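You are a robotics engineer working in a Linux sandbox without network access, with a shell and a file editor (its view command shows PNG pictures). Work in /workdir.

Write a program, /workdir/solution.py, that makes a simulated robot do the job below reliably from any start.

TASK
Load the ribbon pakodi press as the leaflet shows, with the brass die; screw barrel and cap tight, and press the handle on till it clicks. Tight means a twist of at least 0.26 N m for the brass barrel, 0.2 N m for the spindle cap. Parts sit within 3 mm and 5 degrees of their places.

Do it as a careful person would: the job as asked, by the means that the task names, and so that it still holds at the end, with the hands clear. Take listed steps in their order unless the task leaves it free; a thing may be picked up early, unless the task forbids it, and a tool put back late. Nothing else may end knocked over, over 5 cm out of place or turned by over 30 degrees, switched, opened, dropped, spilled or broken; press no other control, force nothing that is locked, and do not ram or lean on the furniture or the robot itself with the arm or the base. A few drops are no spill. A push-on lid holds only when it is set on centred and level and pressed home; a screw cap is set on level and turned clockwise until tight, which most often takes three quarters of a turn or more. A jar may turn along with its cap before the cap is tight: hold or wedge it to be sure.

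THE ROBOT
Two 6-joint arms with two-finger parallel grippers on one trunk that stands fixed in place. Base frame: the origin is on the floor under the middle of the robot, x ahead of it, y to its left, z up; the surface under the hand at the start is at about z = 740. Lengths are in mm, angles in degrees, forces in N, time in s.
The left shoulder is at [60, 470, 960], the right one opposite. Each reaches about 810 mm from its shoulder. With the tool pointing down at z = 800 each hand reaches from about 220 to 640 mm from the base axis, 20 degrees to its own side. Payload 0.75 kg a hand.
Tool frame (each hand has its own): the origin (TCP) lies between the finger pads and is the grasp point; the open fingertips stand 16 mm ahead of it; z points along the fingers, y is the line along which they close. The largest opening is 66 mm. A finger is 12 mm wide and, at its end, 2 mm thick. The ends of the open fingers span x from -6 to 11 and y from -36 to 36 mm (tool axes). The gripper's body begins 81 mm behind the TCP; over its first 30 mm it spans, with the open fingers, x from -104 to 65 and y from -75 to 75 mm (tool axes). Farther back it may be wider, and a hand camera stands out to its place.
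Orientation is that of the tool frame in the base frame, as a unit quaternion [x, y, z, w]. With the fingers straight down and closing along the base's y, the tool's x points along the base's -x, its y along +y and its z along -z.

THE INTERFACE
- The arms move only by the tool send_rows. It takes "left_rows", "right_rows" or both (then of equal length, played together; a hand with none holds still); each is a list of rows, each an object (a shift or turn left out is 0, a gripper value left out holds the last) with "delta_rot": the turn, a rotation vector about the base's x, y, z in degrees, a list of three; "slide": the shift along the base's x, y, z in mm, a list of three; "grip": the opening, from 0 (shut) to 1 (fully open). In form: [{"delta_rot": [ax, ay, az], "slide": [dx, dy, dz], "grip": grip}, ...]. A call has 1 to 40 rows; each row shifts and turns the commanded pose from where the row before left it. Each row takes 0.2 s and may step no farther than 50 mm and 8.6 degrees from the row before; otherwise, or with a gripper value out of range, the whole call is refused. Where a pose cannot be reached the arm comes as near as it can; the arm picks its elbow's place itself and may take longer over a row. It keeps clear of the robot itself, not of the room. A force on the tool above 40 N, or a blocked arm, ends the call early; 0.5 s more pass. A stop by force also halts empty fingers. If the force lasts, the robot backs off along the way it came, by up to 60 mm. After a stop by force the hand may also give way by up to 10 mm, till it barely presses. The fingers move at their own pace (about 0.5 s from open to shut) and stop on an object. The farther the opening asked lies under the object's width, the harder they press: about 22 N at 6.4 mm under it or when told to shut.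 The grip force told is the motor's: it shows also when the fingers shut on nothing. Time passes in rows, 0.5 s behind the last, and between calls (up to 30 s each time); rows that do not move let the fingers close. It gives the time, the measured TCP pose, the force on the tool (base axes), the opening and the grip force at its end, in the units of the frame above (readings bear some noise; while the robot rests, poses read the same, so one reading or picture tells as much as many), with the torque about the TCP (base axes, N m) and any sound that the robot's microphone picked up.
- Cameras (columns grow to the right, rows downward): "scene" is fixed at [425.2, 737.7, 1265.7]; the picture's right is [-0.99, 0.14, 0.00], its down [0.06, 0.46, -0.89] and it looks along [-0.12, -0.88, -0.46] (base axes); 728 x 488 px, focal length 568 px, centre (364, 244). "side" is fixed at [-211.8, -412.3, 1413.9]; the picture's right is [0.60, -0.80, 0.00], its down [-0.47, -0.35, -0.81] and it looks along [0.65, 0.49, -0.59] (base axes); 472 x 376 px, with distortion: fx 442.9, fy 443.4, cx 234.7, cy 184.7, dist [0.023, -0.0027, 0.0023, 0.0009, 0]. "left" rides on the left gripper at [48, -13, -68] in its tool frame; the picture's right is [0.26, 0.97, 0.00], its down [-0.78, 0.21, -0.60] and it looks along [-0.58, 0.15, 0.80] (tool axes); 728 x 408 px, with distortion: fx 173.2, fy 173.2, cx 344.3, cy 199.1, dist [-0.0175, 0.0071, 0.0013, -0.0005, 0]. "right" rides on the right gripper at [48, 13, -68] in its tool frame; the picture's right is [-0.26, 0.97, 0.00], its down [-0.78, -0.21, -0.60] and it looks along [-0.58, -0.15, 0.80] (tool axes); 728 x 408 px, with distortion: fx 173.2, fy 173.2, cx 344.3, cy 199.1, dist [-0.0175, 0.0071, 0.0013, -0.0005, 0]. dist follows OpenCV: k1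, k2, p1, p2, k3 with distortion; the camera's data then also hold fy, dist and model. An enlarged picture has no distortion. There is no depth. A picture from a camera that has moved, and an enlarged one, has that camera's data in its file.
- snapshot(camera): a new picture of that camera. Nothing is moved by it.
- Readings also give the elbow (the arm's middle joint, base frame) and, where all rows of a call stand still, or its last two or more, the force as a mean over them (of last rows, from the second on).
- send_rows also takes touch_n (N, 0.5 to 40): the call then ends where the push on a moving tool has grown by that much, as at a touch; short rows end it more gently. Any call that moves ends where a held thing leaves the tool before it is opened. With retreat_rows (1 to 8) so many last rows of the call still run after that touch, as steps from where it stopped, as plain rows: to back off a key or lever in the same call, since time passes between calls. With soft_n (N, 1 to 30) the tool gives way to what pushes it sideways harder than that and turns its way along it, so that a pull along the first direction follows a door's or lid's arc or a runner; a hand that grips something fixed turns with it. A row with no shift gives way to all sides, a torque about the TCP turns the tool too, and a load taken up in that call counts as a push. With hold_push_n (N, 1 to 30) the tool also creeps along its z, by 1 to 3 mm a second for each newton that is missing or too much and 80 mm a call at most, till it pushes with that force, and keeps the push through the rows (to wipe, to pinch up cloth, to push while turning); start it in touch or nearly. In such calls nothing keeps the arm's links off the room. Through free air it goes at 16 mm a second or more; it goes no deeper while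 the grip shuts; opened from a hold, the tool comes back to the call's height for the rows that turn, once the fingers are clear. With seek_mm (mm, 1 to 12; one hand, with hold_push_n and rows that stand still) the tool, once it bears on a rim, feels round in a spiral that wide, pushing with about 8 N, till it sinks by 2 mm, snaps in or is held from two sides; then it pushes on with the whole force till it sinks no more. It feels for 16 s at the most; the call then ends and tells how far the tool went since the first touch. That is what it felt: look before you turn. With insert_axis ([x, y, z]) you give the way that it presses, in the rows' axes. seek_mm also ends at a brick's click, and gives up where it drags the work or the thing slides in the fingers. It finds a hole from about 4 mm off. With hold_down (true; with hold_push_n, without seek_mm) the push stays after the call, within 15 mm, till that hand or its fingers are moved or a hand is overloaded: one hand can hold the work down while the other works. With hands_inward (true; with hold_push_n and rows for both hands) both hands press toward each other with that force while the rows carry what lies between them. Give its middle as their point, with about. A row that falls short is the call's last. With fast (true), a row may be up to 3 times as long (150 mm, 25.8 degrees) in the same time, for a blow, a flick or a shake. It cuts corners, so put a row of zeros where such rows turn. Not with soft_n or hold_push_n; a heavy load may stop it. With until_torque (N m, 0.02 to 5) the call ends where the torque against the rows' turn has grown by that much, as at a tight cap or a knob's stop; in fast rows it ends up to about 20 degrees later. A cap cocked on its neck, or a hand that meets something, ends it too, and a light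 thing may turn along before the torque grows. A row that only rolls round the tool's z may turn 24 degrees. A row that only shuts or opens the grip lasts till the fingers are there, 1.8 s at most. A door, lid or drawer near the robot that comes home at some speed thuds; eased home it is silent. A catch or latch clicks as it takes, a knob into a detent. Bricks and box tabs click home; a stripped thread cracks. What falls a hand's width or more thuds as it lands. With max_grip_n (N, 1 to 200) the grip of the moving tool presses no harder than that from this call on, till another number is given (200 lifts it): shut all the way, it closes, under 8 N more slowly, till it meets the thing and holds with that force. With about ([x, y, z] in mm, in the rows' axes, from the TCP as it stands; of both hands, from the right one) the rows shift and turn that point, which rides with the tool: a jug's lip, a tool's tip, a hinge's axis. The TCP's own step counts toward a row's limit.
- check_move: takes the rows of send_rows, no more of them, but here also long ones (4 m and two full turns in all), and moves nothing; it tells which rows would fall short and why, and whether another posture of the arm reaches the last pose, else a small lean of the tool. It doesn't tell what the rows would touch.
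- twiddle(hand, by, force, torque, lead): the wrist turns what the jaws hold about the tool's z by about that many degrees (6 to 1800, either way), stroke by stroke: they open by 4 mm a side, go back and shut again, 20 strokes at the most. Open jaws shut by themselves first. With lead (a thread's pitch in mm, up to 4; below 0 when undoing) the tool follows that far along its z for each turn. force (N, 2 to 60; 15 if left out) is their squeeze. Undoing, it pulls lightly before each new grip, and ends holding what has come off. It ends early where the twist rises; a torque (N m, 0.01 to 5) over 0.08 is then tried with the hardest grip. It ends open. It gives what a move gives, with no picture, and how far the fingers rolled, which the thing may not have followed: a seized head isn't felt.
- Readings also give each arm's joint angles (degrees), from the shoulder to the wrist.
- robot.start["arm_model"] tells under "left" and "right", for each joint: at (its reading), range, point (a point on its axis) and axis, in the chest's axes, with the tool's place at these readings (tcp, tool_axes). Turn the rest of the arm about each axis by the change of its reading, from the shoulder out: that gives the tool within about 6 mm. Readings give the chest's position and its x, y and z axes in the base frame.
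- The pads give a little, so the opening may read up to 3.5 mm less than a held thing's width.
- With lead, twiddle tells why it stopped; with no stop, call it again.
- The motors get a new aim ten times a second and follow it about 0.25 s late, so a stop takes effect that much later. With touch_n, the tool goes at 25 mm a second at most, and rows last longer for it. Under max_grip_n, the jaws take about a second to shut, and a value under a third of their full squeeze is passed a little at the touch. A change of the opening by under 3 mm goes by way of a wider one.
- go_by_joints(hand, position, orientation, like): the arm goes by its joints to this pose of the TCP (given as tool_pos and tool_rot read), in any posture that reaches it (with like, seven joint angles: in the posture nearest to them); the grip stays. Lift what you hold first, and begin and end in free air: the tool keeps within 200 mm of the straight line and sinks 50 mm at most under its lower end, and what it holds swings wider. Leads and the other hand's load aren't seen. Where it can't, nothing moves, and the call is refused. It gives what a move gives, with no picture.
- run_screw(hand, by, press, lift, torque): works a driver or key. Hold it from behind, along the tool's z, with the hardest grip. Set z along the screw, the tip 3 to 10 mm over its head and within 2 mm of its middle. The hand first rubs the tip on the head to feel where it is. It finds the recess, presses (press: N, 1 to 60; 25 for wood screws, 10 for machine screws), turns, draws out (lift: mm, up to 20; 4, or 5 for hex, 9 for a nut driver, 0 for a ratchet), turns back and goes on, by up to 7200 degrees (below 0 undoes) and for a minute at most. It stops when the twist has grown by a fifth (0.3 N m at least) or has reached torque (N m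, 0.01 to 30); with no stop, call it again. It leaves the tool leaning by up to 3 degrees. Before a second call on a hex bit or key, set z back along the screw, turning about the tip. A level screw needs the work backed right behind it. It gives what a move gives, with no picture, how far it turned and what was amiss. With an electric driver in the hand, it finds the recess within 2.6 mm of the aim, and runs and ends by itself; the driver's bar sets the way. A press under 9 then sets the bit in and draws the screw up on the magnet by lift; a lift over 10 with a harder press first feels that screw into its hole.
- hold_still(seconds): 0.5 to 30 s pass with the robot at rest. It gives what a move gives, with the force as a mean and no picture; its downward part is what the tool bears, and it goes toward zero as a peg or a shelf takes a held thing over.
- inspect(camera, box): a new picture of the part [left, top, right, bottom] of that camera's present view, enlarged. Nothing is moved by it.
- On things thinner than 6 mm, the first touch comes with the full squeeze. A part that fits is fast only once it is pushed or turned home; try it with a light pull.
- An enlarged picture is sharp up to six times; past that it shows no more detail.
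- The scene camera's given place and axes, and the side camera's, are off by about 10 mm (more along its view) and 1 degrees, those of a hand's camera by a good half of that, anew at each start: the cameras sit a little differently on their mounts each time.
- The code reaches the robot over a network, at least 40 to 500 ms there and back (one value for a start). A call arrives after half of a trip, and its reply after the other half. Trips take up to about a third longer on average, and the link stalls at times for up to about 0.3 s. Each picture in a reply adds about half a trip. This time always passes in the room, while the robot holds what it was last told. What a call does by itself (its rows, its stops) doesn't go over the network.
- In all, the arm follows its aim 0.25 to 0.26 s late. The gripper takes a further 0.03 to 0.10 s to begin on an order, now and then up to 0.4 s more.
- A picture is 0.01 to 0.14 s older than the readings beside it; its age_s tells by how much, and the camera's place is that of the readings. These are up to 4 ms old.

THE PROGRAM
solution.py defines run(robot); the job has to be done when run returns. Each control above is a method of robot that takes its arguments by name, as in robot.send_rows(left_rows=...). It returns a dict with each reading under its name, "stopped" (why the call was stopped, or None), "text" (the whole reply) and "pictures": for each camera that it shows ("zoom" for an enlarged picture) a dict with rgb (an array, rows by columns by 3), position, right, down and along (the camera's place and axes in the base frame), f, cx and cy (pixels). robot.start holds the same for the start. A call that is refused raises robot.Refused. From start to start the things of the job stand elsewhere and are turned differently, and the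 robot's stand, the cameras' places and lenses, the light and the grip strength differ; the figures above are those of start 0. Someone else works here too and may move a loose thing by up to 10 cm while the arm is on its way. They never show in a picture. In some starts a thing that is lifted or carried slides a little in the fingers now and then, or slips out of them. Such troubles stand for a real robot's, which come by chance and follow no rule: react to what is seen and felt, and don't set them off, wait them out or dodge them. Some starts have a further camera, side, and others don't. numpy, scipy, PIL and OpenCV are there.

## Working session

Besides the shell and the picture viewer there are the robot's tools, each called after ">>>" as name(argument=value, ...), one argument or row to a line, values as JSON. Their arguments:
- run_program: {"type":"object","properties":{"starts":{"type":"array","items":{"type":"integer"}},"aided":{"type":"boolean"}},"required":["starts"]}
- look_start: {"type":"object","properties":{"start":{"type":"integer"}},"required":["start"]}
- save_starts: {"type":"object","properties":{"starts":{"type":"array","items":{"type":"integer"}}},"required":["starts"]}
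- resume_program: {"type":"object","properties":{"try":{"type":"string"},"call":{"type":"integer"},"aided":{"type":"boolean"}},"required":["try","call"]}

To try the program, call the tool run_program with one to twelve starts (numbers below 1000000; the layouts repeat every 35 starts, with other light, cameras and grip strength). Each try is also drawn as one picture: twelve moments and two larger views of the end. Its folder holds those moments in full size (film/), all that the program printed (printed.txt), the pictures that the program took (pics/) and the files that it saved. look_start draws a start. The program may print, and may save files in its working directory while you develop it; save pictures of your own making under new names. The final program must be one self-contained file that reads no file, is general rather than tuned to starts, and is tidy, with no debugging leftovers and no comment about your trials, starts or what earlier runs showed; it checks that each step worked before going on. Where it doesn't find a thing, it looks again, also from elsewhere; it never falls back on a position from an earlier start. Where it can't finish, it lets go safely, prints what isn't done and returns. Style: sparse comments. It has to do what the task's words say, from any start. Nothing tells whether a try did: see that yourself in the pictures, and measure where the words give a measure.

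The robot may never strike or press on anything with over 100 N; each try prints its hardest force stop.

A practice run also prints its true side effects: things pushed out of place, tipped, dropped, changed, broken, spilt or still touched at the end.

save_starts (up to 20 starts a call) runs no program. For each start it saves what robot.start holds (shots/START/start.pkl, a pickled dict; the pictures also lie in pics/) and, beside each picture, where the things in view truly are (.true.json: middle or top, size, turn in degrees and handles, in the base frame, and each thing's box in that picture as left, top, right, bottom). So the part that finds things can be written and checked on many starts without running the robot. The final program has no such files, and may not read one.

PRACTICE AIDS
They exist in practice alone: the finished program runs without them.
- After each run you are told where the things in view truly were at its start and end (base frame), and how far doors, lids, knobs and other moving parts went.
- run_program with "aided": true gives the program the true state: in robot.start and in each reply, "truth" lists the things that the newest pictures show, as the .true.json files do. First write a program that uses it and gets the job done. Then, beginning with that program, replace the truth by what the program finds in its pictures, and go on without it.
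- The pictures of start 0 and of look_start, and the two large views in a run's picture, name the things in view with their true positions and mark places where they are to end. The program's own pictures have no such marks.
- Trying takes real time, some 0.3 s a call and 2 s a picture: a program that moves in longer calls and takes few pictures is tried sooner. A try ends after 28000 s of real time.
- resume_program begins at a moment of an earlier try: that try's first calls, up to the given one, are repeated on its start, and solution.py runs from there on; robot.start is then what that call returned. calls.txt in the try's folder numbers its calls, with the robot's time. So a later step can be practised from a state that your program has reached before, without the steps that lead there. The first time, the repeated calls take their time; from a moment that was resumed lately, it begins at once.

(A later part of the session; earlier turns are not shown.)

```bash
cd /workdir; tail -n 20 src/30_view.py; cat src/40_fit.py src/50_kin.py src/60_arm.py
```

```text
        weight = np.where((peak > before) & (peak >= after), clear / (1 + clear), 0)
        offset = s[1:-1] + np.clip(0.5 * (after - before) / np.maximum(2 * peak - before - after, 1e-6), -0.5, 0.5)
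        best = np.argsort(-weight, axis=1)[:, :keep]
        return step * np.take_along_axis(offset, best, 1), np.take_along_axis(weight, best, 1)


def outline(view, shape, frame, screens=()):
    """The shape's edge points that show in the view: their places, pixels and normals."""
    points, tangents = shape.edges(apply(inv(frame), view.eye))
    points, tangents = apply(frame, points), tangents @ frame[:3, :3].T
    shown = view.inside(view.project(points))
    for screen, place in screens:
        back = inv(place)
        shown[shown] = ~screen.hides(apply(back, view.eye), apply(back, points[shown]))
    points, tangents = points[shown], tangents[shown]
    pixels = view.project(points)
    run = unit(view.project(points + 0.05 * tangents) - pixels)
    return points, pixels, run[:, ::-1] * (-1, 1)


def direction_bins(normals):
    return np.round(np.arctan2(normals[..., 1], normals[..., 0]) * 8 / np.pi).astype(int) % 8


def rough_places(view, shape, guess, reach, screens, scale=1.0):
    """The two shifts of the guess across the view, within reach, where its outline matches best,
    each as (votes, frame). The guess is first moved to scale times its distance."""
    ray = apply(guess, shape.middle) - view.eye
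    frame = shifted(guess, (scale - 1) * ray)
    points, pixels, normals = outline(view, shape, frame, screens)
    if len(points) < 20:
        return []
    pixel = max((points.mean(0) - view.eye) @ view.frame[:3, 2], 20) / view.f[0]
    step = 4 if pixel < 0.35 else 2
    reach = int(np.clip(reach / pixel / step, 2, View.BORDER - 1))
    maps, size = view.edge_maps(step), 2 * reach + 1
    thin = slice(None, None, len(pixels) // 200 + 1)
    corners = (pixels[thin] / step).astype(int) + View.BORDER - reach
    votes = np.mean([maps[k, v:v + size, u:u + size] for (u, v), k in zip(corners, direction_bins(normals[thin]))], 0)
    found = []
    for _ in range(2):
        v, u = np.unravel_index(votes.argmax(), votes.shape)
        found.append((votes[v, u], shifted(frame, view.frame[:3, :2] @ (np.array([u, v]) - reach) * step * pixel)))
        votes[max(v - 4, 0):v + 5, max(u - 4, 0):u + 5] = 0
    return found


def best(pairs, count):
    return [frame for _, frame in sorted(pairs, key=lambda pair: -pair[0])[:count]]


def best_fit(fits):
    return max(fits, key=lambda pair: pair[1])


def refine(view, shape, frame, guess, spread, tilt, screens, widths):
    """Pulls the shape's edges onto the picture's; gives the frame and the share that matches."""
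    stiffness = np.r_[spread * np.ones(3), tilt * np.ones(3)] ** -2
    score = 0.0
    for width in widths:
        points, pixels, normals = outline(view, shape, frame, screens)
        if len(points) < 20:
            return frame, 0.0
        step = 2 if width >= 3 else 1
        offsets, weights = view.crossings(pixels, normals, int(3.5 * width / step) + 2, step)
        middle = points.mean(0)
        motions = [*np.eye(3), *(np.cross(axis, points - middle) * np.pi / 180 for axis in np.eye(3))]
        slopes = np.array([((view.project(points + 0.01 * m) - pixels) * normals).sum(1) / 0.01 for m in motions]).T
        away = np.r_[middle - apply(guess @ inv(frame), middle), rotvec(frame @ inv(guess))]
        change = np.zeros(6)
        for sigma in np.geomspace(width, 0.6 * width, 8):
            belief = weights * np.exp(-0.5 * ((offsets - (slopes @ change)[:, None]) / sigma) ** 2)
            score = belief.max(1).sum() / (len(points) + 10)
            belief *= 0.15 / sigma ** 2 / (0.3 + belief.sum(1, keepdims=True))
            change = np.linalg.solve((slopes.T * belief.sum(1)) @ slopes + np.diag(stiffness),
                                     slopes.T @ (belief * offsets).sum(1) - stiffness * away)
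        frame = shifted(turned(frame, change[3:], middle), change[:3])
    return frame, score


def fit(view, shape, guess, spread, tilt, screens=()):
    """The frame near the guess (to about spread mm and tilt degrees) that suits the view best."""
    span = min(2 * spread / norm(apply(guess, shape.middle) - view.eye), 0.25)
    starts = [place for scale in 1 + np.linspace(-span, span, 2 * int(span / 0.05) + 3)
              for place in rough_places(view, shape, guess, 2.5 * spread, screens, scale)]
    tries = [refine(view, shape, guess, guess, spread, tilt, screens, (8, 4, 2.5))]
    tries += [refine(view, shape, start, guess, spread, tilt, screens, (5, 3, 2.5)) for start in best(starts, 3)]
    frame = best_fit(tries)[0]
    return refine(view, shape, frame, guess, spread, tilt, screens, (2.5, 2, 1.6))


# ---------------------------------------------------------------- arms

class Linkage:
    """An arm's kinematics: waist, shoulder, elbow, forearm roll, wrist bend, tool roll."""

    AXES = (Z, Y, Y, Z, Y, Z)
    RANGE = ((-170, -90, 5, -172, 0, -172), (170, 80.5, 164, 172, 124, 172))

    def __init__(self, start, hand):
        model = start["arm_model"][hand]
        shoulder, elbow, wrist = np.array(model["point"])[[1, 3, 5]]
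        self.shoulder = shoulder + start["chest position"]
        self.upper, self.fore, self.hand = norm(elbow - shoulder), norm(wrist - elbow), norm(model["tcp"] - wrist)

    def frames(self, joints):
        frames = [pose(self.shoulder)]
        turns = rot(np.array(self.AXES) * joints[:, None])
        for turn, length in zip(turns, (0, self.upper, self.fore, 0, 0, self.hand)):
            frames.append(frames[-1] @ pose(turn[:, 2] * length, turn))
        return frames

    def tool(self, joints):
        return self.frames(joints)[-1]

    def jacobian(self, joints, point=None):
        """Shift of the point (the TCP by default) and turn of the tool for a degree of each joint."""
        frames = self.frames(joints)
        point = frames[-1][:3, 3] if point is None else point
        axes = np.array([f[:3, :3] @ a for f, a in zip(frames, self.AXES)])
        arms = point - np.array([f[:3, 3] for f in frames[:-1]])
        return np.c_[np.radians(np.cross(axes, arms)), axes].T

    def joints(self, tool):
        """The elbow-up posture for one tool frame or many; out of reach, the elbow reads 0."""
        x, y, z = np.moveaxis(tool[..., :3, 3] - self.hand * tool[..., :3, 2] - self.shoulder, -1, 0)
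        cosine = (x * x + y * y + z * z - self.upper ** 2 - self.fore ** 2) / (2 * self.upper * self.fore)
        waist, elbow = np.arctan2(y, x), np.arccos(np.clip(cosine, -1, 1))
        shoulder = np.arctan2(np.hypot(x, y), z) - np.arctan2(self.fore * np.sin(elbow),
                                                              self.upper + self.fore * np.cos(elbow))
        forearm = Rotation.from_euler("ZY", np.stack([waist, shoulder + elbow], -1).reshape(-1, 2))
        m = forearm.inv().as_matrix().reshape(*x.shape, 3, 3) @ tool[..., :3, :3]
        return np.degrees(np.stack([waist, shoulder, elbow, np.arctan2(m[..., 1, 2], m[..., 0, 2]),
                                    np.arccos(np.clip(m[..., 2, 2], -1, 1)),
                                    np.arctan2(m[..., 2, 1], -m[..., 2, 0])], -1))


def leaning(azimuth, lean):
    """Tool axes that point down and lean toward the azimuth, with the camera underneath."""
    return rot(np.multiply.outer(azimuth, Z)) @ rot(Y * (180 - lean))


def azimuth_of(frame):
    return wrap(heading(frame[:3, 1]) - 90)


def camera_frame(picture):
    u, _, vt = np.linalg.svd(np.column_stack([picture["right"], picture["down"], picture["along"]]))
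    return pose(picture["position"], u @ vt)


def between(a, b, shift, turn):
    """Frames from a (left out) to b, at most shift mm and turn degrees apart."""
    way, twist = b[:3, 3] - a[:3, 3], rotvec(b @ inv(a))
    count = int(max(norm(way) / shift, norm(twist) / turn)) + 1
    return [pose(a[:3, 3] + t * way, rot(t * twist) @ a[:3, :3]) for t in np.arange(1, count + 1) / count]


class Arm:
    """One arm with its gripper and camera. Postures and frames are true ones: readings plus offsets."""

    def __init__(self, robot, hand):
        self.robot, self.hand, self.side = robot, hand, 1 if hand == "left" else -1
        self.linkage = Linkage(robot.start, hand)
        self.offsets = np.zeros(6)
        self.lead = np.zeros(6)   # share of its friction by which each joint's aim runs ahead
        self.drift = np.zeros(3)
        self.heard = ""
        self.read(robot.start)
        self.command, self.goal = self.aim(self.joints), self.tool
        self.lens = robot.start["pictures"][hand]
        self.mount = inv(self.reading) @ camera_frame(self.lens)

    def read(self, reply):
        self.reply = reply
        self.reading = pose(reply[self.hand + "_tool_pos"], Rotation.from_quat(reply[self.hand + "_tool_rot"]).as_matrix())
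        self.joints = self.linkage.joints(self.reading)
        self.width = reply[self.hand + "_width"]
        self.heard += str(reply.get("heard") or "")

    @property
    def tool(self):
        return self.linkage.tool(self.joints + self.offsets)

    @property
    def camera(self):
        return self.tool @ self.mount

    def ease(self, frames):
        """Degrees to spare from joint limits, the stretched elbow and the straight wrist."""
        joints = self.linkage.joints(frames) - self.offsets
        return np.minimum(joints - (-120, -60, 16, -115, 14, -165), (120, 79, 158, 115, 115, 165) - joints).min(-1)

    def lifted(self, frame, z):
        """The frame at height z, drawn in toward the shoulder or unbent as far as the arm needs there."""
        frame = shifted(frame, (z - frame[2, 3]) * Z)
        for _ in range(8):
            wrist = frame[:3, 3] - self.linkage.hand * frame[:3, 2] - self.linkage.shoulder
            reach = np.sqrt(max((0.985 * (self.linkage.upper + self.linkage.fore)) ** 2 - wrist[2] ** 2, 0))
            frame = shifted(frame, min(reach - norm(wrist[:2]), 0) * unit(wrist * (1, 1, 0)))
            joints = self.linkage.joints(frame)
            if joints[4] - self.offsets[4] < 121:
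                break
            joints[4] = 118 + self.offsets[4]
            frame[:3, :3] = self.linkage.tool(joints)[:3, :3]
        return frame

    def send(self, rows, **options):
        for first in range(0, len(rows), 40):
            self.read(self.robot.send_rows(**{self.hand + "_rows": rows[first:first + 40]}, **options))
            if self.reply["stopped"] or "out of reach" in self.reply["text"]:
                self.command, self.goal, self.lead = self.reading, self.tool, np.zeros(6)
                return False
        return True

    def aim(self, joints):
        """The command that brings the joints there against their friction and the arm's weight."""
        levers = self.linkage.jacobian(joints)[2]
        sag = levers * (0, 0.13, 0.03, 0, 0, 0)
        friction = np.array([0.12, 0.07 + 0.075 * abs(levers[1]), 0.36, 0.13, 0.18, 0.16])
        return shifted(self.linkage.tool(joints + sag + self.lead * friction), self.drift)

    def follow(self, frames, free=True, rest=1, **options):
        """Moves through the frames, leading each joint by its lag. In contact (not free), a frame
        that lies beyond what the hand meets sets how hard it presses."""
        rows, before = [], self.linkage.joints(self.goal) - self.offsets
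        postures = np.unwrap([before, *(self.linkage.joints(np.array(frames)) - self.offsets)], axis=0, period=360)
        for joints in np.clip(postures[1:], *self.linkage.RANGE):
            self.lead = np.clip(self.lead + 30 * (joints - before), -1, 1)
            for aim in between(self.command, self.aim(joints), 48, 8.3):
                rows.append({"slide": (aim - self.command)[:3, 3].tolist(),
                             "delta_rot": rotvec(aim @ inv(self.command)).tolist()})
                self.command = aim
            before = joints
        self.goal = frames[-1]
        if not self.send(rows + [{}] * rest, **options):
            return False
        if free:
            self.drift = np.clip(self.drift + (self.goal - self.tool)[:3, 3], -8, (8, 8, 18))
            self.command[:3, :3] = rot(0.4 * rotvec(self.tool @ inv(self.goal))) @ self.command[:3, :3]
            self.goal = pose(self.tool[:3, 3], self.goal[:3, :3])
        return True

    def move(self, frame, step=25, **options):
        return self.follow(between(self.goal, frame, step, step / 4), **options)

    def settle(self, frame, step=25, within=0.9):
        """Moves to the frame through free air, and corrects till the readings agree."""
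        for _ in range(4):
            if norm((frame - self.tool)[:3, 3] * (1, 1, 0.5)) < within and norm(rotvec(frame @ inv(self.goal))) < 0.5:
                return
            if not self.move(frame, step):
                raise Trouble(f"the {self.hand} arm was stopped: {self.reply['stopped'] or 'out of reach'}")

    def travel(self, frame, z):
        """Goes up to height z, across, and down to the frame."""
        a, b = self.lifted(self.tool, max(z, self.tool[2, 3])), self.lifted(frame, max(z, frame[2, 3]))
        ends = np.unwrap(self.linkage.joints(np.array([[self.tool, frame], [a, b]])), axis=0, period=360)[1]
        count = int(max(norm((b - a)[:3, 3]) / 35, np.ptp(ends, axis=0).max() / 7)) + 2
        across = [self.lifted(self.linkage.tool(joints), height) for joints, height in
                  zip(np.linspace(*ends, count), np.linspace(a[2, 3], b[2, 3], count))]
        up, down = ([self.lifted(low, height) for height in np.arange(low[2, 3] + 15, high[2, 3], 25)]
                    for low, high in ((self.tool, a), (frame, b)))
        if not self.follow(up + across + down[::-1]):
            raise Trouble(f"the {self.hand} arm was stopped: {self.reply['stopped'] or 'out of reach'}")
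        self.settle(frame, within=3)

    def relax(self):
        """Takes the push off whatever the hand touches."""
        self.lead, self.goal = np.zeros(6), self.tool
        self.follow([self.tool], free=False, rest=0)

    def open(self, width):
        self.send([{"grip": min(width / OPENING, 1)}, {}])

    def shut(self, force):
        self.send([{"grip": 0}, {}], max_grip_n=force)
        if force < 10:
            self.send([{}] * 4)

    def view(self, points=None):
        """A picture from the hand's camera, enlarged about the points; None if they lie outside it."""
        if points is None:
            return View(self.robot.snapshot(camera=self.hand)["pictures"][self.hand], self.camera)
        whole = View(self.lens, self.camera)
        pixels = whole.project(points)
        if whole.inside(pixels).mean() < 0.15:
            return None
        pixels = np.clip(pixels, 0, whole.size)
        half = whole.size * np.clip((np.ptp(pixels, axis=0) / whole.size).max(), 1 / 6, 1) / 2
        middle = np.clip((pixels.min(0) + pixels.max(0)) / 2, half, whole.size - half)
        box = np.r_[middle - half, middle + half].round().astype(int).tolist()
        return View(self.robot.inspect(camera=self.hand, box=box)["pictures"]["zoom"], self.camera)

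    def see(self, shape, guess, spread, tilt, screens=(), above=-np.inf):
        """Looks at the shape (its part above that height) near the guess; gives its frame and the match."""
        points = apply(guess, shape.points[shape.points[:, 2] > above])
        margins = (1.5 * spread + 3) * np.vstack([self.camera[:3, :2].T, -self.camera[:3, :2].T])
        view = self.view((points + margins[:, None]).reshape(-1, 3))
        if view is None:
            return guess, 0.0
        return fit(view, shape, guess, spread, tilt, [*screens, (Fingers(self.width), self.tool)])

    def search(self, shape, guesses, reach, screens):
        """Looks at the shape where it may have any of many frames; gives its frame and the match."""
        view = self.view(np.vstack([apply(guess, shape.points[::20]) for guess in guesses])) or self.view()
        hiding = [*screens, (Fingers(self.width), self.tool)]
        starts = best([place for guess in guesses for place in rough_places(view, shape, guess, reach, hiding)[:1]], 12)
        tries = [refine(view, shape, start, start, 4, 8, hiding, (8, 5, 3, 2, 1.6)) for start in starts]
        return self.see(shape, best_fit(tries)[0], 2, 4, screens) if tries else (guesses[0], 0.0)

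    def find_mount(self):
        """Finds where the camera truly sits from how the fingers look."""
        sights = []
        for width in (0.6 * OPENING, 0.8 * OPENING, OPENING):
            self.open(width)
            view = self.view(apply(self.tool, np.array([[0, -70, 12], [0, 70, 12]])))
            sights.append((view, Fingers(self.width)))
        found = [fit(*sight, self.tool, 5, 0.4)[0] for sight in sights]
        tries = [[refine(*sight, frame, self.tool, 5, 0.4, (), (3, 2, 1.6)) for sight in sights] for frame in found]
        frame, score = best_fit(max(tries, key=lambda fits: sum(score for _, score in fits)))
        self.mount = inv(frame) @ self.camera
        return score
```

```bash
cd /workdir; cat src/65_find.py src/70_plan.py
```

```text
# ---------------------------------------------------------------- finding things

CELL = 5.0
CELLS = np.stack(np.meshgrid(np.arange(130, 800, CELL), np.arange(-650, 650, CELL), TABLE, indexing="ij"), -1)[:, :, 0]
LOOKOUTS = (((260, 250, 1160), -15, 12), ((370, 230, 1140), -10, 24), ((270, 240, 1130), -15, 0),
            ((380, 430, 1100), 0, 10), ((450, 140, 1080), -15, 5), ((290, 130, 1090), -15, 10))
DIE_REST = 26.0


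def disc(radius):
    return cv2.getStructuringElement(cv2.MORPH_ELLIPSE, (2 * int(radius / CELL) + 1,) * 2)


def read_table(arm):
    """The cells where the hand's camera sees bare table, those that things cover, and spots among these."""
    view, axes = arm.view(), arm.tool[:3, :3]
    rays = (CELLS - view.eye) @ axes
    seen = view.inside(view.project(CELLS)) & (rays[..., 0] > -0.45 * rays[..., 2])
    r, g, b = np.moveaxis(view.colours(CELLS), -1, 0)
    green, yellow = g - r, g - b
    table = seen & (green > np.percentile(green[seen], 65))
    bare = seen & (green > 0.3 * np.median(green[table])) & (yellow < np.median(yellow[table]) + 0.25)
    taken = cv2.morphologyEx(np.uint8(bare), cv2.MORPH_CLOSE, disc(60)) * (seen & ~bare)
    density, spots = cv2.GaussianBlur(np.float32(taken), (0, 0), 10 / CELL), []
    while density.max() > 0.3:
        spots.append(CELLS.reshape(-1, 3)[density.argmax()])
        density[norm(CELLS - spots[-1]) < 42] = 0
    return bare, taken > 0, spots


def along_ray(eye, point, z):
    return eye + (point - eye) * (z - eye[2]) / (point[2] - eye[2])


def resting(part, tilt, yaws):
    """Frames of the part, tilted and turned, that touch the table about its origin."""
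    points = part.shape.points @ rot(tilt * Y).T
    middle = (points[:, 0].min() + points[:, 0].max()) / 2 if tilt else 0
    frame = pose((-middle, 0, TABLE - points[:, 2].min()), rot(tilt * Y))
    return np.array([pose(rotation=rot(yaw * Z)) @ frame for yaw in yaws])


def rests(part, fallen):
    """For each way in which the part may rest, its frames at the yaws that look different."""
    yaws = {STAND: range(0, 120, 10), HANDLE: range(0, 180, 9)}.get(part, [0])
    ways = [resting(part, tilt, range(0, 360, 10) if tilt % 180 else yaws)
            for tilt in (part.tumble.tilts if fallen and part.tumble else [0]) if tilt >= 0]
    return [shifted(ways[0], DIE_REST * Z)] + ways * fallen if part is DIE else ways


def has_slots(view, frame):
    """Whether the disc has the brass die's three slots; unlike its colour, they show in any glare."""
    slots = np.array([(x, y, 4) for x in np.linspace(-11, 11, 9) for y in (-8, 0, 8)])
    strips = slots + np.add.outer((-4, 0, 4), (-1, 0, 1))[..., None, None] * Y
    before, slot, after = np.moveaxis(
        view.colours(np.array([apply(frame, strips @ rot(yaw * Z)) for yaw in range(0, 180, 3)])).mean(-1), 1, 0)
    return np.percentile(np.minimum(before, after) - slot, 20, axis=-1).max() > 0.08


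def weakest_side(view, pixels, normals):
    """How well the edges match that face the worst way; a pair of mere lines scores nothing."""
    offsets, weights = view.crossings(pixels, normals, 3)
    facing = np.cos(np.arctan2(*normals.T)[:, None] - np.arange(6) * np.pi / 6) ** 4
    return ((weights * (abs(offsets) < 1.3)).max(1) @ facing / (facing.sum(0) + 1)).min()


def identify(view, part, shape, way, spot, screens, doubt):
    """The best matches, as (score, frame), of the part resting that way at the spot.
    Heights are known to about doubt mm."""
    starts, found = [], []
    for rest in way:
        middle = apply(rest, shape.middle)
        guess = shifted(rest, along_ray(view.eye, spot, middle[2]) - middle)
        starts += [(votes, shifted(rest, along_ray(view.eye, apply(frame, shape.middle), middle[2]) - middle))
                   for votes, frame in rough_places(view, shape, guess, 40, screens) if votes > 0.25]
    tilt = doubt / 4 if part is STAND else 12 if doubt > 5 else 4 if tilt_of(way[0]) else 0.5
    for start in best(starts, 2):
        frame, score = refine(view, shape, start, start, (15, 15, doubt), (tilt, tilt, 10), screens, (5, 3, 2, 1.3))
        _, pixels, normals = outline(view, shape, frame, screens)
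        score *= len(pixels) / len(shape.edges(apply(inv(frame), view.eye))[0])
        if score > 0.2 and (part is not DIE or has_slots(view, frame)):
            found.append((min(score, 2 * weakest_side(view, pixels, normals)), frame))
    return found


def scan(arm, spots, sought, doubt, screens=()):
    """Looks closely at the spots for each (part, shape, way); gives (score, part, frame) for each match."""
    cube = 80 * np.vstack([np.eye(3), -np.eye(3)])
    large = any(part is STAND for part, _, _ in sought)
    sightings, screens = [], [*screens, (Fingers(arm.width), arm.tool)]
    while spots and sought:
        middles = np.array([along_ray(arm.camera[:3, 3], spot, TABLE + 40) for spot in spots])
        view = arm.view(middles[0] + cube * (1.7 if large else 1))
        shown = np.arange(len(spots)) == 0
        if view:
            shown |= view.inside(view.project(middles[:, None] + cube * (1.2 if large else 0.7))).all(1)
            sightings += [(score, part, frame) for part, shape, way in sought for spot in np.array(spots)[shown]
                          for score, frame in identify(view, part, shape, way, spot, screens, doubt)]
        spots = [spot for spot, done in zip(spots, shown) if not done]
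    return sightings


def assign(sightings, least):
    """Each part's best sighting, with no two parts in one place."""
    found, middles = {}, []
    for score, part, frame in sorted(sightings, key=lambda sighting: -sighting[0]):
        middle = apply(frame, part.shape.middle)
        if score > least and part not in found and all(norm(middle - other) > 35 for other in middles):
            found[part] = frame
            middles.append(middle)
    return found


# ---------------------------------------------------------------- planning

AZIMUTHS = np.arange(-180, 180, 5.0)
LEANS = (0, 10, 20, 25, 30, 35, 40, 45, 50, 55)
YAWS = np.arange(-180, 180, 30.0)
PLATFORM = (172, 835)  # front edge and top of the robot's own stand
WIDE, NARROW = 22, 9   # how much wider than a part the fingers open


@dataclass
class Hold:
    """A way to hold a part, and how awkward it is; a cost over 1 is too much."""
    arm: Arm
    tool: np.ndarray
    width: float
    cost: float

    @property
    def lean(self):
        return 180 - tilt_of(self.tool)

    @property
    def azimuth(self):
        return azimuth_of(self.tool)


def pinching(point, axes, pad):
    """The tool frame whose fingers meet at the point, pad mm ahead of the TCP."""
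    return pose(point - axes @ (3.5, 0, pad), axes)


def lowest_tip(frames, width):
    corners = np.array([(x, y, 16, 1) for x in (-1.5, 9) for y in (-width / 2 - 2, width / 2 + 2)])
    return (frames[..., 2, :] @ corners.T).min(-1)


def grasp(part, foot, azimuth, lean):
    """The tool frame that holds the upright part with its underside at foot."""
    frame = pinching(foot + part.waist * Z, leaning(azimuth, lean), part.pad)
    return shifted(frame, max(foot[2] + 0.3 - lowest_tip(frame, 0).min(), 0) * (foot[2] < TABLE + 18) * Z)


def way_out(tool):
    """The direction nearest to straight up in which the fingers leave what lies between them."""
    return unit(Z - tool[2, 1] * tool[:3, 1])


def hand_balls(arm, frames, width):
    """Centres and radii of balls that hold the gripper above its fingertips; the first six are the fingers."""
    half = min(width, OPENING) / 2
    pairs = np.array([(2.5, half + 5, -5, 10), (1, half + 9, -26, 17), (0, half + 14, -58, 27), (0, 56, -96, 26)])
    balls = np.vstack([(pairs[:, None] * [(1, 1, 1, 1), (1, -1, 1, 1)]).reshape(-1, 4), (52, -13 * arm.side, -77, 15),
                       (0, 0, -100, 34), (-70, 0, -116, 42), (-10, 0, -140, 40), (0, 0, -195, 42)])
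    return balls[:, :3] @ np.swapaxes(frames[..., :3, :3], -1, -2) + frames[..., None, :3, 3], balls[:, 3]


def clearance(arm, frames, width, obstacles):
    """How far the gripper stays from the table, the robot's stand and the obstacles."""
    centres, radii = hand_balls(arm, frames, width)
    x, y, z = np.moveaxis(centres, -1, 0)
    gaps = np.minimum(z - TABLE + 8, norm(np.maximum(centres[..., ::2] - PLATFORM, 0)) - 15)
    for x0, y0, radius, top in obstacles:
        gaps = np.minimum(gaps, np.hypot(np.maximum(np.hypot(x - x0, y - y0) - radius, 0), np.maximum(z - top, 0)))
    return (gaps - radii).min(-1)


def strain(arm, tools, width, rise, obstacles):
    """For each tool frame, how awkward it is to go there and to rise from there."""
    ease = arm.ease(np.array([tools, shifted(tools, rise * Z)])).min(0)
    near = obstacles[norm(obstacles[:, :2] - tools[0, :2, 3]) < 130 + obstacles[:, 3] - TABLE]
    room = np.zeros(len(tools))
    room[ease > -9] = clearance(arm, tools[ease > -9], width, near)
    return np.exp(-np.minimum(ease, 3 * ease) / 7) + np.exp((4 - room) / 9)


def burden(arm, part, tools):
    """For each tool frame, how near the part's weight there comes to stalling the shoulder."""
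    lever = tools[:, :2, 3] - 150 * tools[:, :2, 2] - arm.linkage.shoulder[:2]
    return np.exp(np.minimum(norm(lever) - part.reach, 90) / 5)


def strain_by_azimuth(arm, part, foot, lean, rise, obstacles, carried=True):
    tools, spindle = grasp(part, foot, AZIMUTHS, lean), 9 * (part is CAP and lean < 29)
    return strain(arm, tools, part.width + WIDE, rise, obstacles) + spindle + carried * burden(arm, part, tools)


def askew(part, frame):
    """For each azimuth, the cost of the fingers' coming near the handle's bar."""
    return (wrap(AZIMUTHS - heading(frame[:3, 1]), 180) / 22) ** 4 * (part is HANDLE)


def way_to_pick(arm, part, frame, lean, obstacles):
    cost = strain_by_azimuth(arm, part, frame[:3, 3], lean, 50, obstacles) + askew(part, frame) + 0.006 * abs(lean - 40)
    return Hold(arm, grasp(part, frame[:3, 3], AZIMUTHS[cost.argmin()], lean), part.width, cost.min())


def way_to_fit(arm, part, stand, lean, obstacles):
    depth = max(part.dip, 0) + (6 if part.twist else 0)
    foot = apply(stand, (part.mouth - depth) * Z)
    cost = strain_by_azimuth(arm, part, foot, lean, depth + 20, obstacles)
    if part.twist:
        cost = np.mean([np.roll(cost, step) for step in range(-4, 5)], 0)
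    return Hold(arm, grasp(part, foot, AZIMUTHS[cost.argmin()], lean), part.width, cost.min())


def free_arc(arm, cost):
    """The azimuths on either side of the hand's own between which it turns with ease."""
    azimuth = azimuth_of(arm.tool)
    turns = wrap(AZIMUTHS - azimuth)
    awkward = turns[cost > max(0.3, 2 * cost[abs(turns) < 20].min())]
    return (azimuth + min(awkward[awkward < 0].max(initial=-50) + 5, -15),
            azimuth + max(awkward[awkward > 0].min(initial=50) - 5, 15))


class Grips:
    """One arm's grips across a round section of a part, from all sides, as tool frames in the part's frame."""

    def __init__(self, arm, part, width, centre, axis=Z, rolls=range(0, 360, 15)):
        axes = np.concatenate([leaning(np.array(rolls), lean) for lean in range(0, 360, 15)])
        tools = pinching(np.array(centre), rot(swing(Z, axis)) @ axes, 11.5 if width < 20 else part.pad)
        centres, radii = hand_balls(arm, tools, width)
        room = (norm(centres[:, 6:, None] - part.shape.points[::8]).min(-1) - radii[6:]).min(-1)
        self.arm, self.part, self.width, self.tools = arm, part, width, tools[room > 10]

    def costs(self, frames, obstacles):
        """How awkward each grip is at each of the part's frames, which differ only in yaw."""
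        tools = frames[:, None] @ self.tools
        usable = (tools[0, :, 2, 2] < -0.48) & (lowest_tip(tools[0], self.width + NARROW) > TABLE - 2)
        costs = np.full(tools.shape[:2], np.inf)
        if usable.any():
            tools = tools[:, usable].reshape(-1, 4, 4)
            slant = 0.4 * tools[:, 2, 1] ** 2 + 0.1 * (tools[:, 2, 0] + 0.4) ** 2
            grazing = 0.2 * np.exp((TABLE - lowest_tip(tools, self.width + NARROW)) / 2)
            cost = strain(self.arm, tools, self.width + NARROW, 50, obstacles) + burden(self.arm, self.part, tools)
            costs[:, usable] = (cost + slant + grazing).reshape(len(frames), -1)
        return costs


def all_grips(arm, part):
    rolls = (75, 90, 105, 255, 270, 285) if part is HANDLE else range(0, 360, 15)
    return [Grips(arm, part, part.width, part.waist * Z, Z, rolls),
            *(Grips(arm, part, part.tumble.width, centre, part.tumble.axis) for centre in part.tumble.centres)]
```

```bash
cd /workdir; cat src/80_bench.py; sed -n 1,100p src/85_job.py
```

```text
# ---------------------------------------------------------------- the bench

class Bench:
    """The arms and what is known of the things on the table."""

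    def __init__(self, robot):
        self.arms = [Arm(robot, hand) for hand in HANDS]
        self.places = {}     # frames of the stand and of the parts that are not fitted yet
        self.fitted = []
        self.fallen = set()  # parts that need not be upright
        self.bare, self.covered = np.zeros((2, *CELLS.shape[:2]), bool)

    def on_press(self, height):
        return shifted(self.places[STAND], height * Z)

    def press_shape(self):
        """The stand with the parts on it that show from the side."""
        pieces = [(frame[:3, 3] + part.seat * Z, frame[:3, 2], profile) for part in self.fitted if part.twist
                  for frame, profile in part.shape.pieces]
        return Lathed(*STAND.shape.given, *pieces)

    def press(self):
        return self.press_shape(), self.places[STAND]

    def bulk(self, *without):
        """Upright cylinders (x, y, radius, top) that hold the parts."""
        frames, cylinders = {**self.places, **{part: self.on_press(part.seat) for part in self.fitted}}, []
        for part, frame in frames.items():
            if part in without:
                continue
            if tilt_of(frame) < LEVEL:
                cylinders += [(*apply(frame, np.array([x, y, 0]))[:2], radius, frame[2, 3] + top)
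                              for x, y, radius, top in part.bulk]
            else:
                cylinders += [(x, y, 12, z) for x, y, z in apply(frame, part.shape.points[::20])]
        return cylinders

    def obstacles(self, *without):
        """Upright cylinders for the parts, for low clutter and for what stands where the bare table ends."""
        far = grey_closing((CELLS[..., 0] * self.bare).max(0), int(200 / CELL))
        wall = [(x + back, y, 30, TABLE + top) for x, y in zip(far[::8], CELLS[0, ::8, 1]) if x > 450
                for back, top in ((35, 90), (100, 270))]
        cells = CELLS[::4, ::4][self.covered[::4, ::4]]
        for part in self.places.keys() & without:
            cells = cells[norm((cells - apply(self.places[part], part.shape.middle))[:, :2]) > 68]
        return np.reshape(self.bulk(*without) + wall + [(x, y, 12, z + 31) for x, y, z in cells], (-1, 4))

    def around_press(self, part):
        return self.obstacles(part, STAND, *self.fitted)

    def ceiling(self, *without):
        """A height that clears all the parts."""
        return max(top for *_, top in self.bulk(*without)) + 50

    def other(self, arm):
        return self.arms[arm is self.arms[0]]

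    def park(self, *arms):
        for arm in arms or self.arms:
            frame = pose(arm.linkage.shoulder + (330, -40 * arm.side, 110), leaning(0, 0))
            if norm((frame - arm.tool)[:3, 3]) > 10:
                arm.travel(frame, TABLE + 340)

    def sought(self, parts, anyhow=False):
        return [(part, self.press_shape() if part is STAND else part.shape, way)
                for part in parts for way in rests(part, anyhow or part in self.fallen)]

    def survey(self, parts, doubt=2.0):
        """Looks over the table from two lookouts, and from more till the parts are found; gives those found."""
        sightings, bare, covered = [], False, False
        for count, (position, azimuth, lean) in enumerate(LOOKOUTS, 1):
            for arm in self.arms:
                arm.travel(pose(np.multiply(position, (1, arm.side, 1)), leaning(azimuth * arm.side, lean)), TABLE + 340)
            for arm in self.arms:
                free, taken, spots = read_table(arm)
                bare, covered = bare | free, covered | taken
                sure = assign(sightings, 0.5)
                sought = self.sought([part for part in parts if part not in sure], count > 2)
                sightings += scan(arm, [spot for spot in spots if spot[1] * arm.side > -250], sought,
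                                  doubt if count < 3 else max(doubt, 8), [] if STAND in parts else [self.press()])
            found = assign(sightings, 0.45 if count < 3 else 0.4 if count < len(LOOKOUTS) else 0.32)
            if len(found) == len(parts) and count > 1:
                break
        self.park()
        for part, frame in found.items():
            self.places[part] = righted(frame, part.waist, 20 if part is STAND else LEVEL)
        self.bare, self.covered = bare, covered & ~bare
        return found

    def find_press(self, doubt=2.0):
        if not self.survey([STAND], doubt):
            raise Trouble("the stand was not found")

    def find_parts(self):
        parts = ORDER[len(self.fitted):]
        for part in set(parts) - set(self.survey(parts)):
            self.places.pop(part, None)

    def sights_of_stand(self, arm):
        """Looks at the stand from four far-apart postures; gives each with the stand in the tool frame."""
        sights = []
        axes = np.concatenate([leaning(AZIMUTHS[abs(AZIMUTHS) < 110], lean) for lean in (15, 30, 45, 55)])
        above = self.on_press(180)[:3, 3]
        for back in range(0, 250, 40):
            frames = pose(above + back * unit(arm.linkage.shoulder - above) - 25 * axes[:, :, 2], axes)
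            frames = frames[arm.ease(frames) > 6]
            if len(frames) > 25:
                break
        postures, chosen = arm.linkage.joints(frames), [arm.ease(frames).argmax()] if len(frames) else []
        while 0 < len(chosen) < 4:
            chosen.append(norm(postures[:, None] - postures[chosen]).min(1).argmax())
        for frame in frames[chosen]:
            arm.travel(frame, frame[2, 3])
            stand, score = arm.see(STAND.shape, self.places[STAND], 15 if sights else 28, (3, 3, 6))
            if score < 0.62:
                spots = [spot for spot in read_table(arm)[2] if norm((spot - above)[:2]) < 300]
                others = [(other, match) for match, _, other in scan(arm, spots, self.sought([STAND]), 12)]
                stand, score = best_fit([(stand, score), *others])
                stand, score = arm.see(STAND.shape, stand, 8, (3, 3, 6))
            if score > 0.4:
                sights.append((arm, arm.joints, inv(arm.tool) @ stand))
                self.places[STAND] = righted(stand, 90)
        self.park(arm)
        return sights

    def calibrate(self):
        """Finds the joints' offsets from how the stand looks from several postures."""
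        sights = [sight for arm in self.arms for sight in self.sights_of_stand(arm)]
        guess = self.places[STAND]

        def misfit(values):
            stand = guess @ pose(values[12:15], rot(values[15] * Z))
            errors = [values[:12] / np.tile([1.5, 0.4, 0.4, 4, 2, 3], 2), [(stand[2, 3] - TABLE) / 2]]
            for arm, joints, seen in sights:
                offsets = values[:12].reshape(2, 6)[self.arms.index(arm)]
                error = inv(stand) @ arm.linkage.tool(joints + offsets) @ seen
                errors += [apply(error, 90 * Z) - 90 * Z, rotvec(error) / 0.3]
            return np.concatenate(errors)

        while len(sights) > 2:
            values = least_squares(misfit, least_squares(misfit, np.zeros(16)).x, loss="soft_l1", f_scale=2).x
            errors = abs(misfit(values)[13:]).reshape(-1, 6).max(1)
            if errors.max() < 6:
                break
            del sights[errors.argmax()]
        else:
            raise Trouble("the views of the stand disagree")
        for arm, offsets in zip(self.arms, values[:12].reshape(2, 6)):
            arm.offsets = offsets
            arm.goal = arm.tool
        self.places[STAND] = guess @ pose(values[12:15], rot(values[15] * Z))

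    def way_to_fit(self, arm, part, lean):
        return way_to_fit(arm, part, self.places[STAND], lean, self.around_press(part))

    def direct_way(self, part):
        """The best hold that takes the part from where it rests to the press."""
        place, holds = self.places[part], []
        obstacles, level = (self.around_press(part), 20) if place[2, 3] > TABLE + 80 else (self.obstacles(part), LEVEL)
        for arm in self.arms:
            for lean in LEANS:
                holds.append(way_to_pick(arm, part, righted(place, part.waist), lean, obstacles))
                holds[-1].cost += self.way_to_fit(arm, part, lean).cost if tilt_of(place) < level else np.inf
        return min(holds, key=lambda hold: hold.cost)

    def free_spots(self, part):
        """Spots of bare table within easy reach, each with its distance from the nearest thing."""
        own = norm((CELLS - apply(self.places[part], part.shape.middle))[..., :2]) < 68
        room = CELL * distance_transform_edt(np.pad(self.bare | (own & self.covered), 1))[1:-1, 1:-1]
        for x, y, radius, _ in self.bulk(part):
            room = np.minimum(room, norm(CELLS[..., :2] - (x, y)) - radius)
        reach = np.min([abs(norm((CELLS - arm.linkage.shoulder)[..., :2]) - 420) for arm in self.arms], 0)
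        merit = np.where((room > 45) & (reach < 170), np.minimum(room, 100) - 0.08 * abs(CELLS[..., 1]), 0)
        spots = []
        while merit.max() > 0 and len(spots) < 14:
            cell = np.unravel_index(merit.argmax(), merit.shape)
            spots.append((CELLS[cell], room[cell]))
            merit[norm(CELLS - CELLS[cell]) < 80] = 0
        return spots

    def way_round(self, part):
        """The best way to the press by setting the part down elsewhere, or another way up, once or more.
        Gives the first hold, with the cost of the whole way, and the frame at which the part is let go."""
        obstacles, tumble = self.obstacles(part), part.tumble
        grips = [grips for arm in self.arms for grips in all_grips(arm, part)]
        fits = [self.way_to_fit(arm, part, lean) for arm in self.arms for lean in (25, 35, 45, 55)]
        frames, costs, onward = [], [], []
        for spot, room in self.free_spots(part):
            fitting = np.min([strain_by_azimuth(hold.arm, part, spot, hold.lean, 50, obstacles) + hold.cost
                              for hold in fits], 0)
            for tilt in tumble.tilts:
                tip = min(tumble.tip, 22) if tilt else tumble.tip
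                tipped = [shifted(resting(part, tilt + off, YAWS), spot - TABLE * Z) for off in (0, -tip, tip)]
                extent = norm((apply(tipped[0][0], part.shape.points) - spot)[:, :2]).max()
                frames += zip(*tipped)
                costs += zip(*(np.hstack([g.costs(f, obstacles) for g in grips]) + np.exp((extent + 8 - room) / 8) + extra
                               for f, extra in zip(tipped, (0.2, 0.3, 0.3))))
                ready = tilt == 0 or (part is DOUGH and tilt == -180)
                onward += [(fitting + askew(part, frame)).min() if ready else np.inf for frame in tipped[0]]
        if not frames:
            raise Trouble("no free spot is seen on the table")
        costs, onward = np.array(costs, np.float32), np.array(onward)
        for _ in range(4):
            setting = (costs + onward[:, None, None]).reshape(3 * len(costs), -1)
            onward = np.minimum(onward, (costs[:, 0] + setting.min(0)).min(1))
        totals = np.hstack([g.costs(self.places[part][None], obstacles) for g in grips])[0] + setting.min(0)
        choice = totals.argmin()
        g, tool = [(g, tool) for g in grips for tool in g.tools][choice]
        return (Hold(g.arm, self.places[part] @ tool, g.width, totals[choice]),
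                np.reshape(frames, (-1, 4, 4))[setting[:, choice].argmin()])


# ---------------------------------------------------------------- the job

ATTEMPTS = 6


class Job(Bench):
    def __init__(self, robot):
        super().__init__(robot)
        self.part = None      # the part being fitted
        self.hold = None      # how it is, or was last, held
        self.held = None      # its frame in the tool frame while it is in the hand
        self.entered = False  # whether it has gone into or onto the press

    def prepare(self):
        for arm in self.arms:
            arm.move(shifted(arm.tool, 40 * unit((arm.linkage.shoulder - arm.tool[:3, 3]) * (1, 1, 0))))
        self.park()
        for arm in self.arms:
            arm.find_mount()
        for _ in range(3):
            try:
                self.find_press(doubt=12)
                self.calibrate()
                return self.find_parts()
            except Trouble as trouble:
                print(f"Getting ready: {trouble}.")
        raise Trouble("the press could not be located")

    # Taking and setting down

    def locate(self, spread):
        """Looks again at the part where it rests."""
        part, arm, place = self.part, self.hold.arm, self.places[self.part]
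        frame, score = arm.see(part.shape, place, spread, 3 if part in self.fallen else (0.7, 0.7, 4), [self.press()])
        score -= 0.2 * (abs((frame - place)[2, 3]) > 5 + spread)
        if score < 0.45 and part in self.fallen:
            tilts = [tilt * rot(yaw * Z) @ X for tilt in (10, 20, 32) for yaw in range(0, 360, 45)]
            propped = [shifted(turned(place, tilt, apply(place, part.shape.middle)), rise * Z)
                       for tilt in tilts for rise in range(-12, 25, 6)]
            other, match = arm.search(part.shape, propped, 2 * spread, [self.press()])
            frame, score = best_fit([(frame, score), (other, match - 0.1)])
        if score < 0.3:
            raise Trouble(f"the {part.name} is not where it was")
        self.places[part] = righted(frame, part.waist, LEVEL)

    def feel(self):
        """Looks at the part in the hand; gives its frame."""
        part, arm = self.part, self.hold.arm
        squash = inv(self.held) @ np.diag([1, arm.width / part.width if part is DOUGH else 1, 1, 1]) @ self.held
        guess, screens = arm.tool @ self.held @ squash, [self.press()]
        frame, score = arm.see(part.shape, guess, 2, 4, screens)
        if score < 0.42:
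            pinch = apply(arm.tool, part.pad * Z)
            slipped = [turned(shifted(guess, slide * Z), angle * arm.tool[:3, 1], pinch)
                       for slide in np.arange(9, -0.6 * part.height, -3) for angle in range(-72, 73, 8)]
            frame, score = best_fit([(frame, score), arm.search(part.shape, slipped, 5, screens)])
        if score < 0.3:
            raise Trouble(f"the {part.name} is not seen in the hand")
        self.held = inv(arm.tool) @ frame @ inv(squash)
        return arm.tool @ self.held

    def gripping(self):
        arm, squash = self.hold.arm, 5 if self.part is DOUGH else 1.5
        return abs(arm.width + squash - self.hold.width) < 5 and arm.reply[arm.hand + "_gripper_force"] > 0.8

    def grab(self, hold):
        part, arm, self.hold = self.part, hold.arm, hold
        grip = inv(righted(self.places[part], part.waist)) @ hold.tool

        def over(rise):
            tool = righted(self.places[part], part.waist) @ grip
            floor = apply(self.places[part], part.shape.points)[:, 2].min()
            return shifted(tool, (rise + max(floor - 2 - lowest_tip(tool, hold.width), 0) * (floor < TABLE + 18)) * way_out(tool))

        self.park(self.other(arm))
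        arm.open(hold.width + WIDE)
        arm.travel(over(50), self.ceiling() + 10)
        self.locate(7)
        arm.settle(over(24), within=1.5)
        self.locate(2)
        if part in self.fallen or abs(hold.tool[2, 1]) > 0.1:
            arm.open(hold.width + NARROW)
        arm.settle(over(0), 8)
        self.locate(1.5)
        if norm((over(0) - arm.tool)[:3, 3]) > 1.2:
            arm.settle(over(0), 8)
        arm.shut(5 if part is DOUGH else 200)
        if not self.gripping():
            raise Trouble(f"the fingers missed the {part.name}")
        self.held = shifted(inv(arm.tool) @ self.places[part], (inv(over(0)) @ arm.tool)[1, 3] * Y)

    def pick(self, hold):
        self.grab(hold)
        hold.arm.settle(shifted(hold.arm.goal, 50 * Z), 10, 8)
        self.feel()

    def release(self, rise):
        arm, self.held = self.hold.arm, None
        arm.relax()
        arm.open(max(self.hold.width, arm.width) + NARROW)
```

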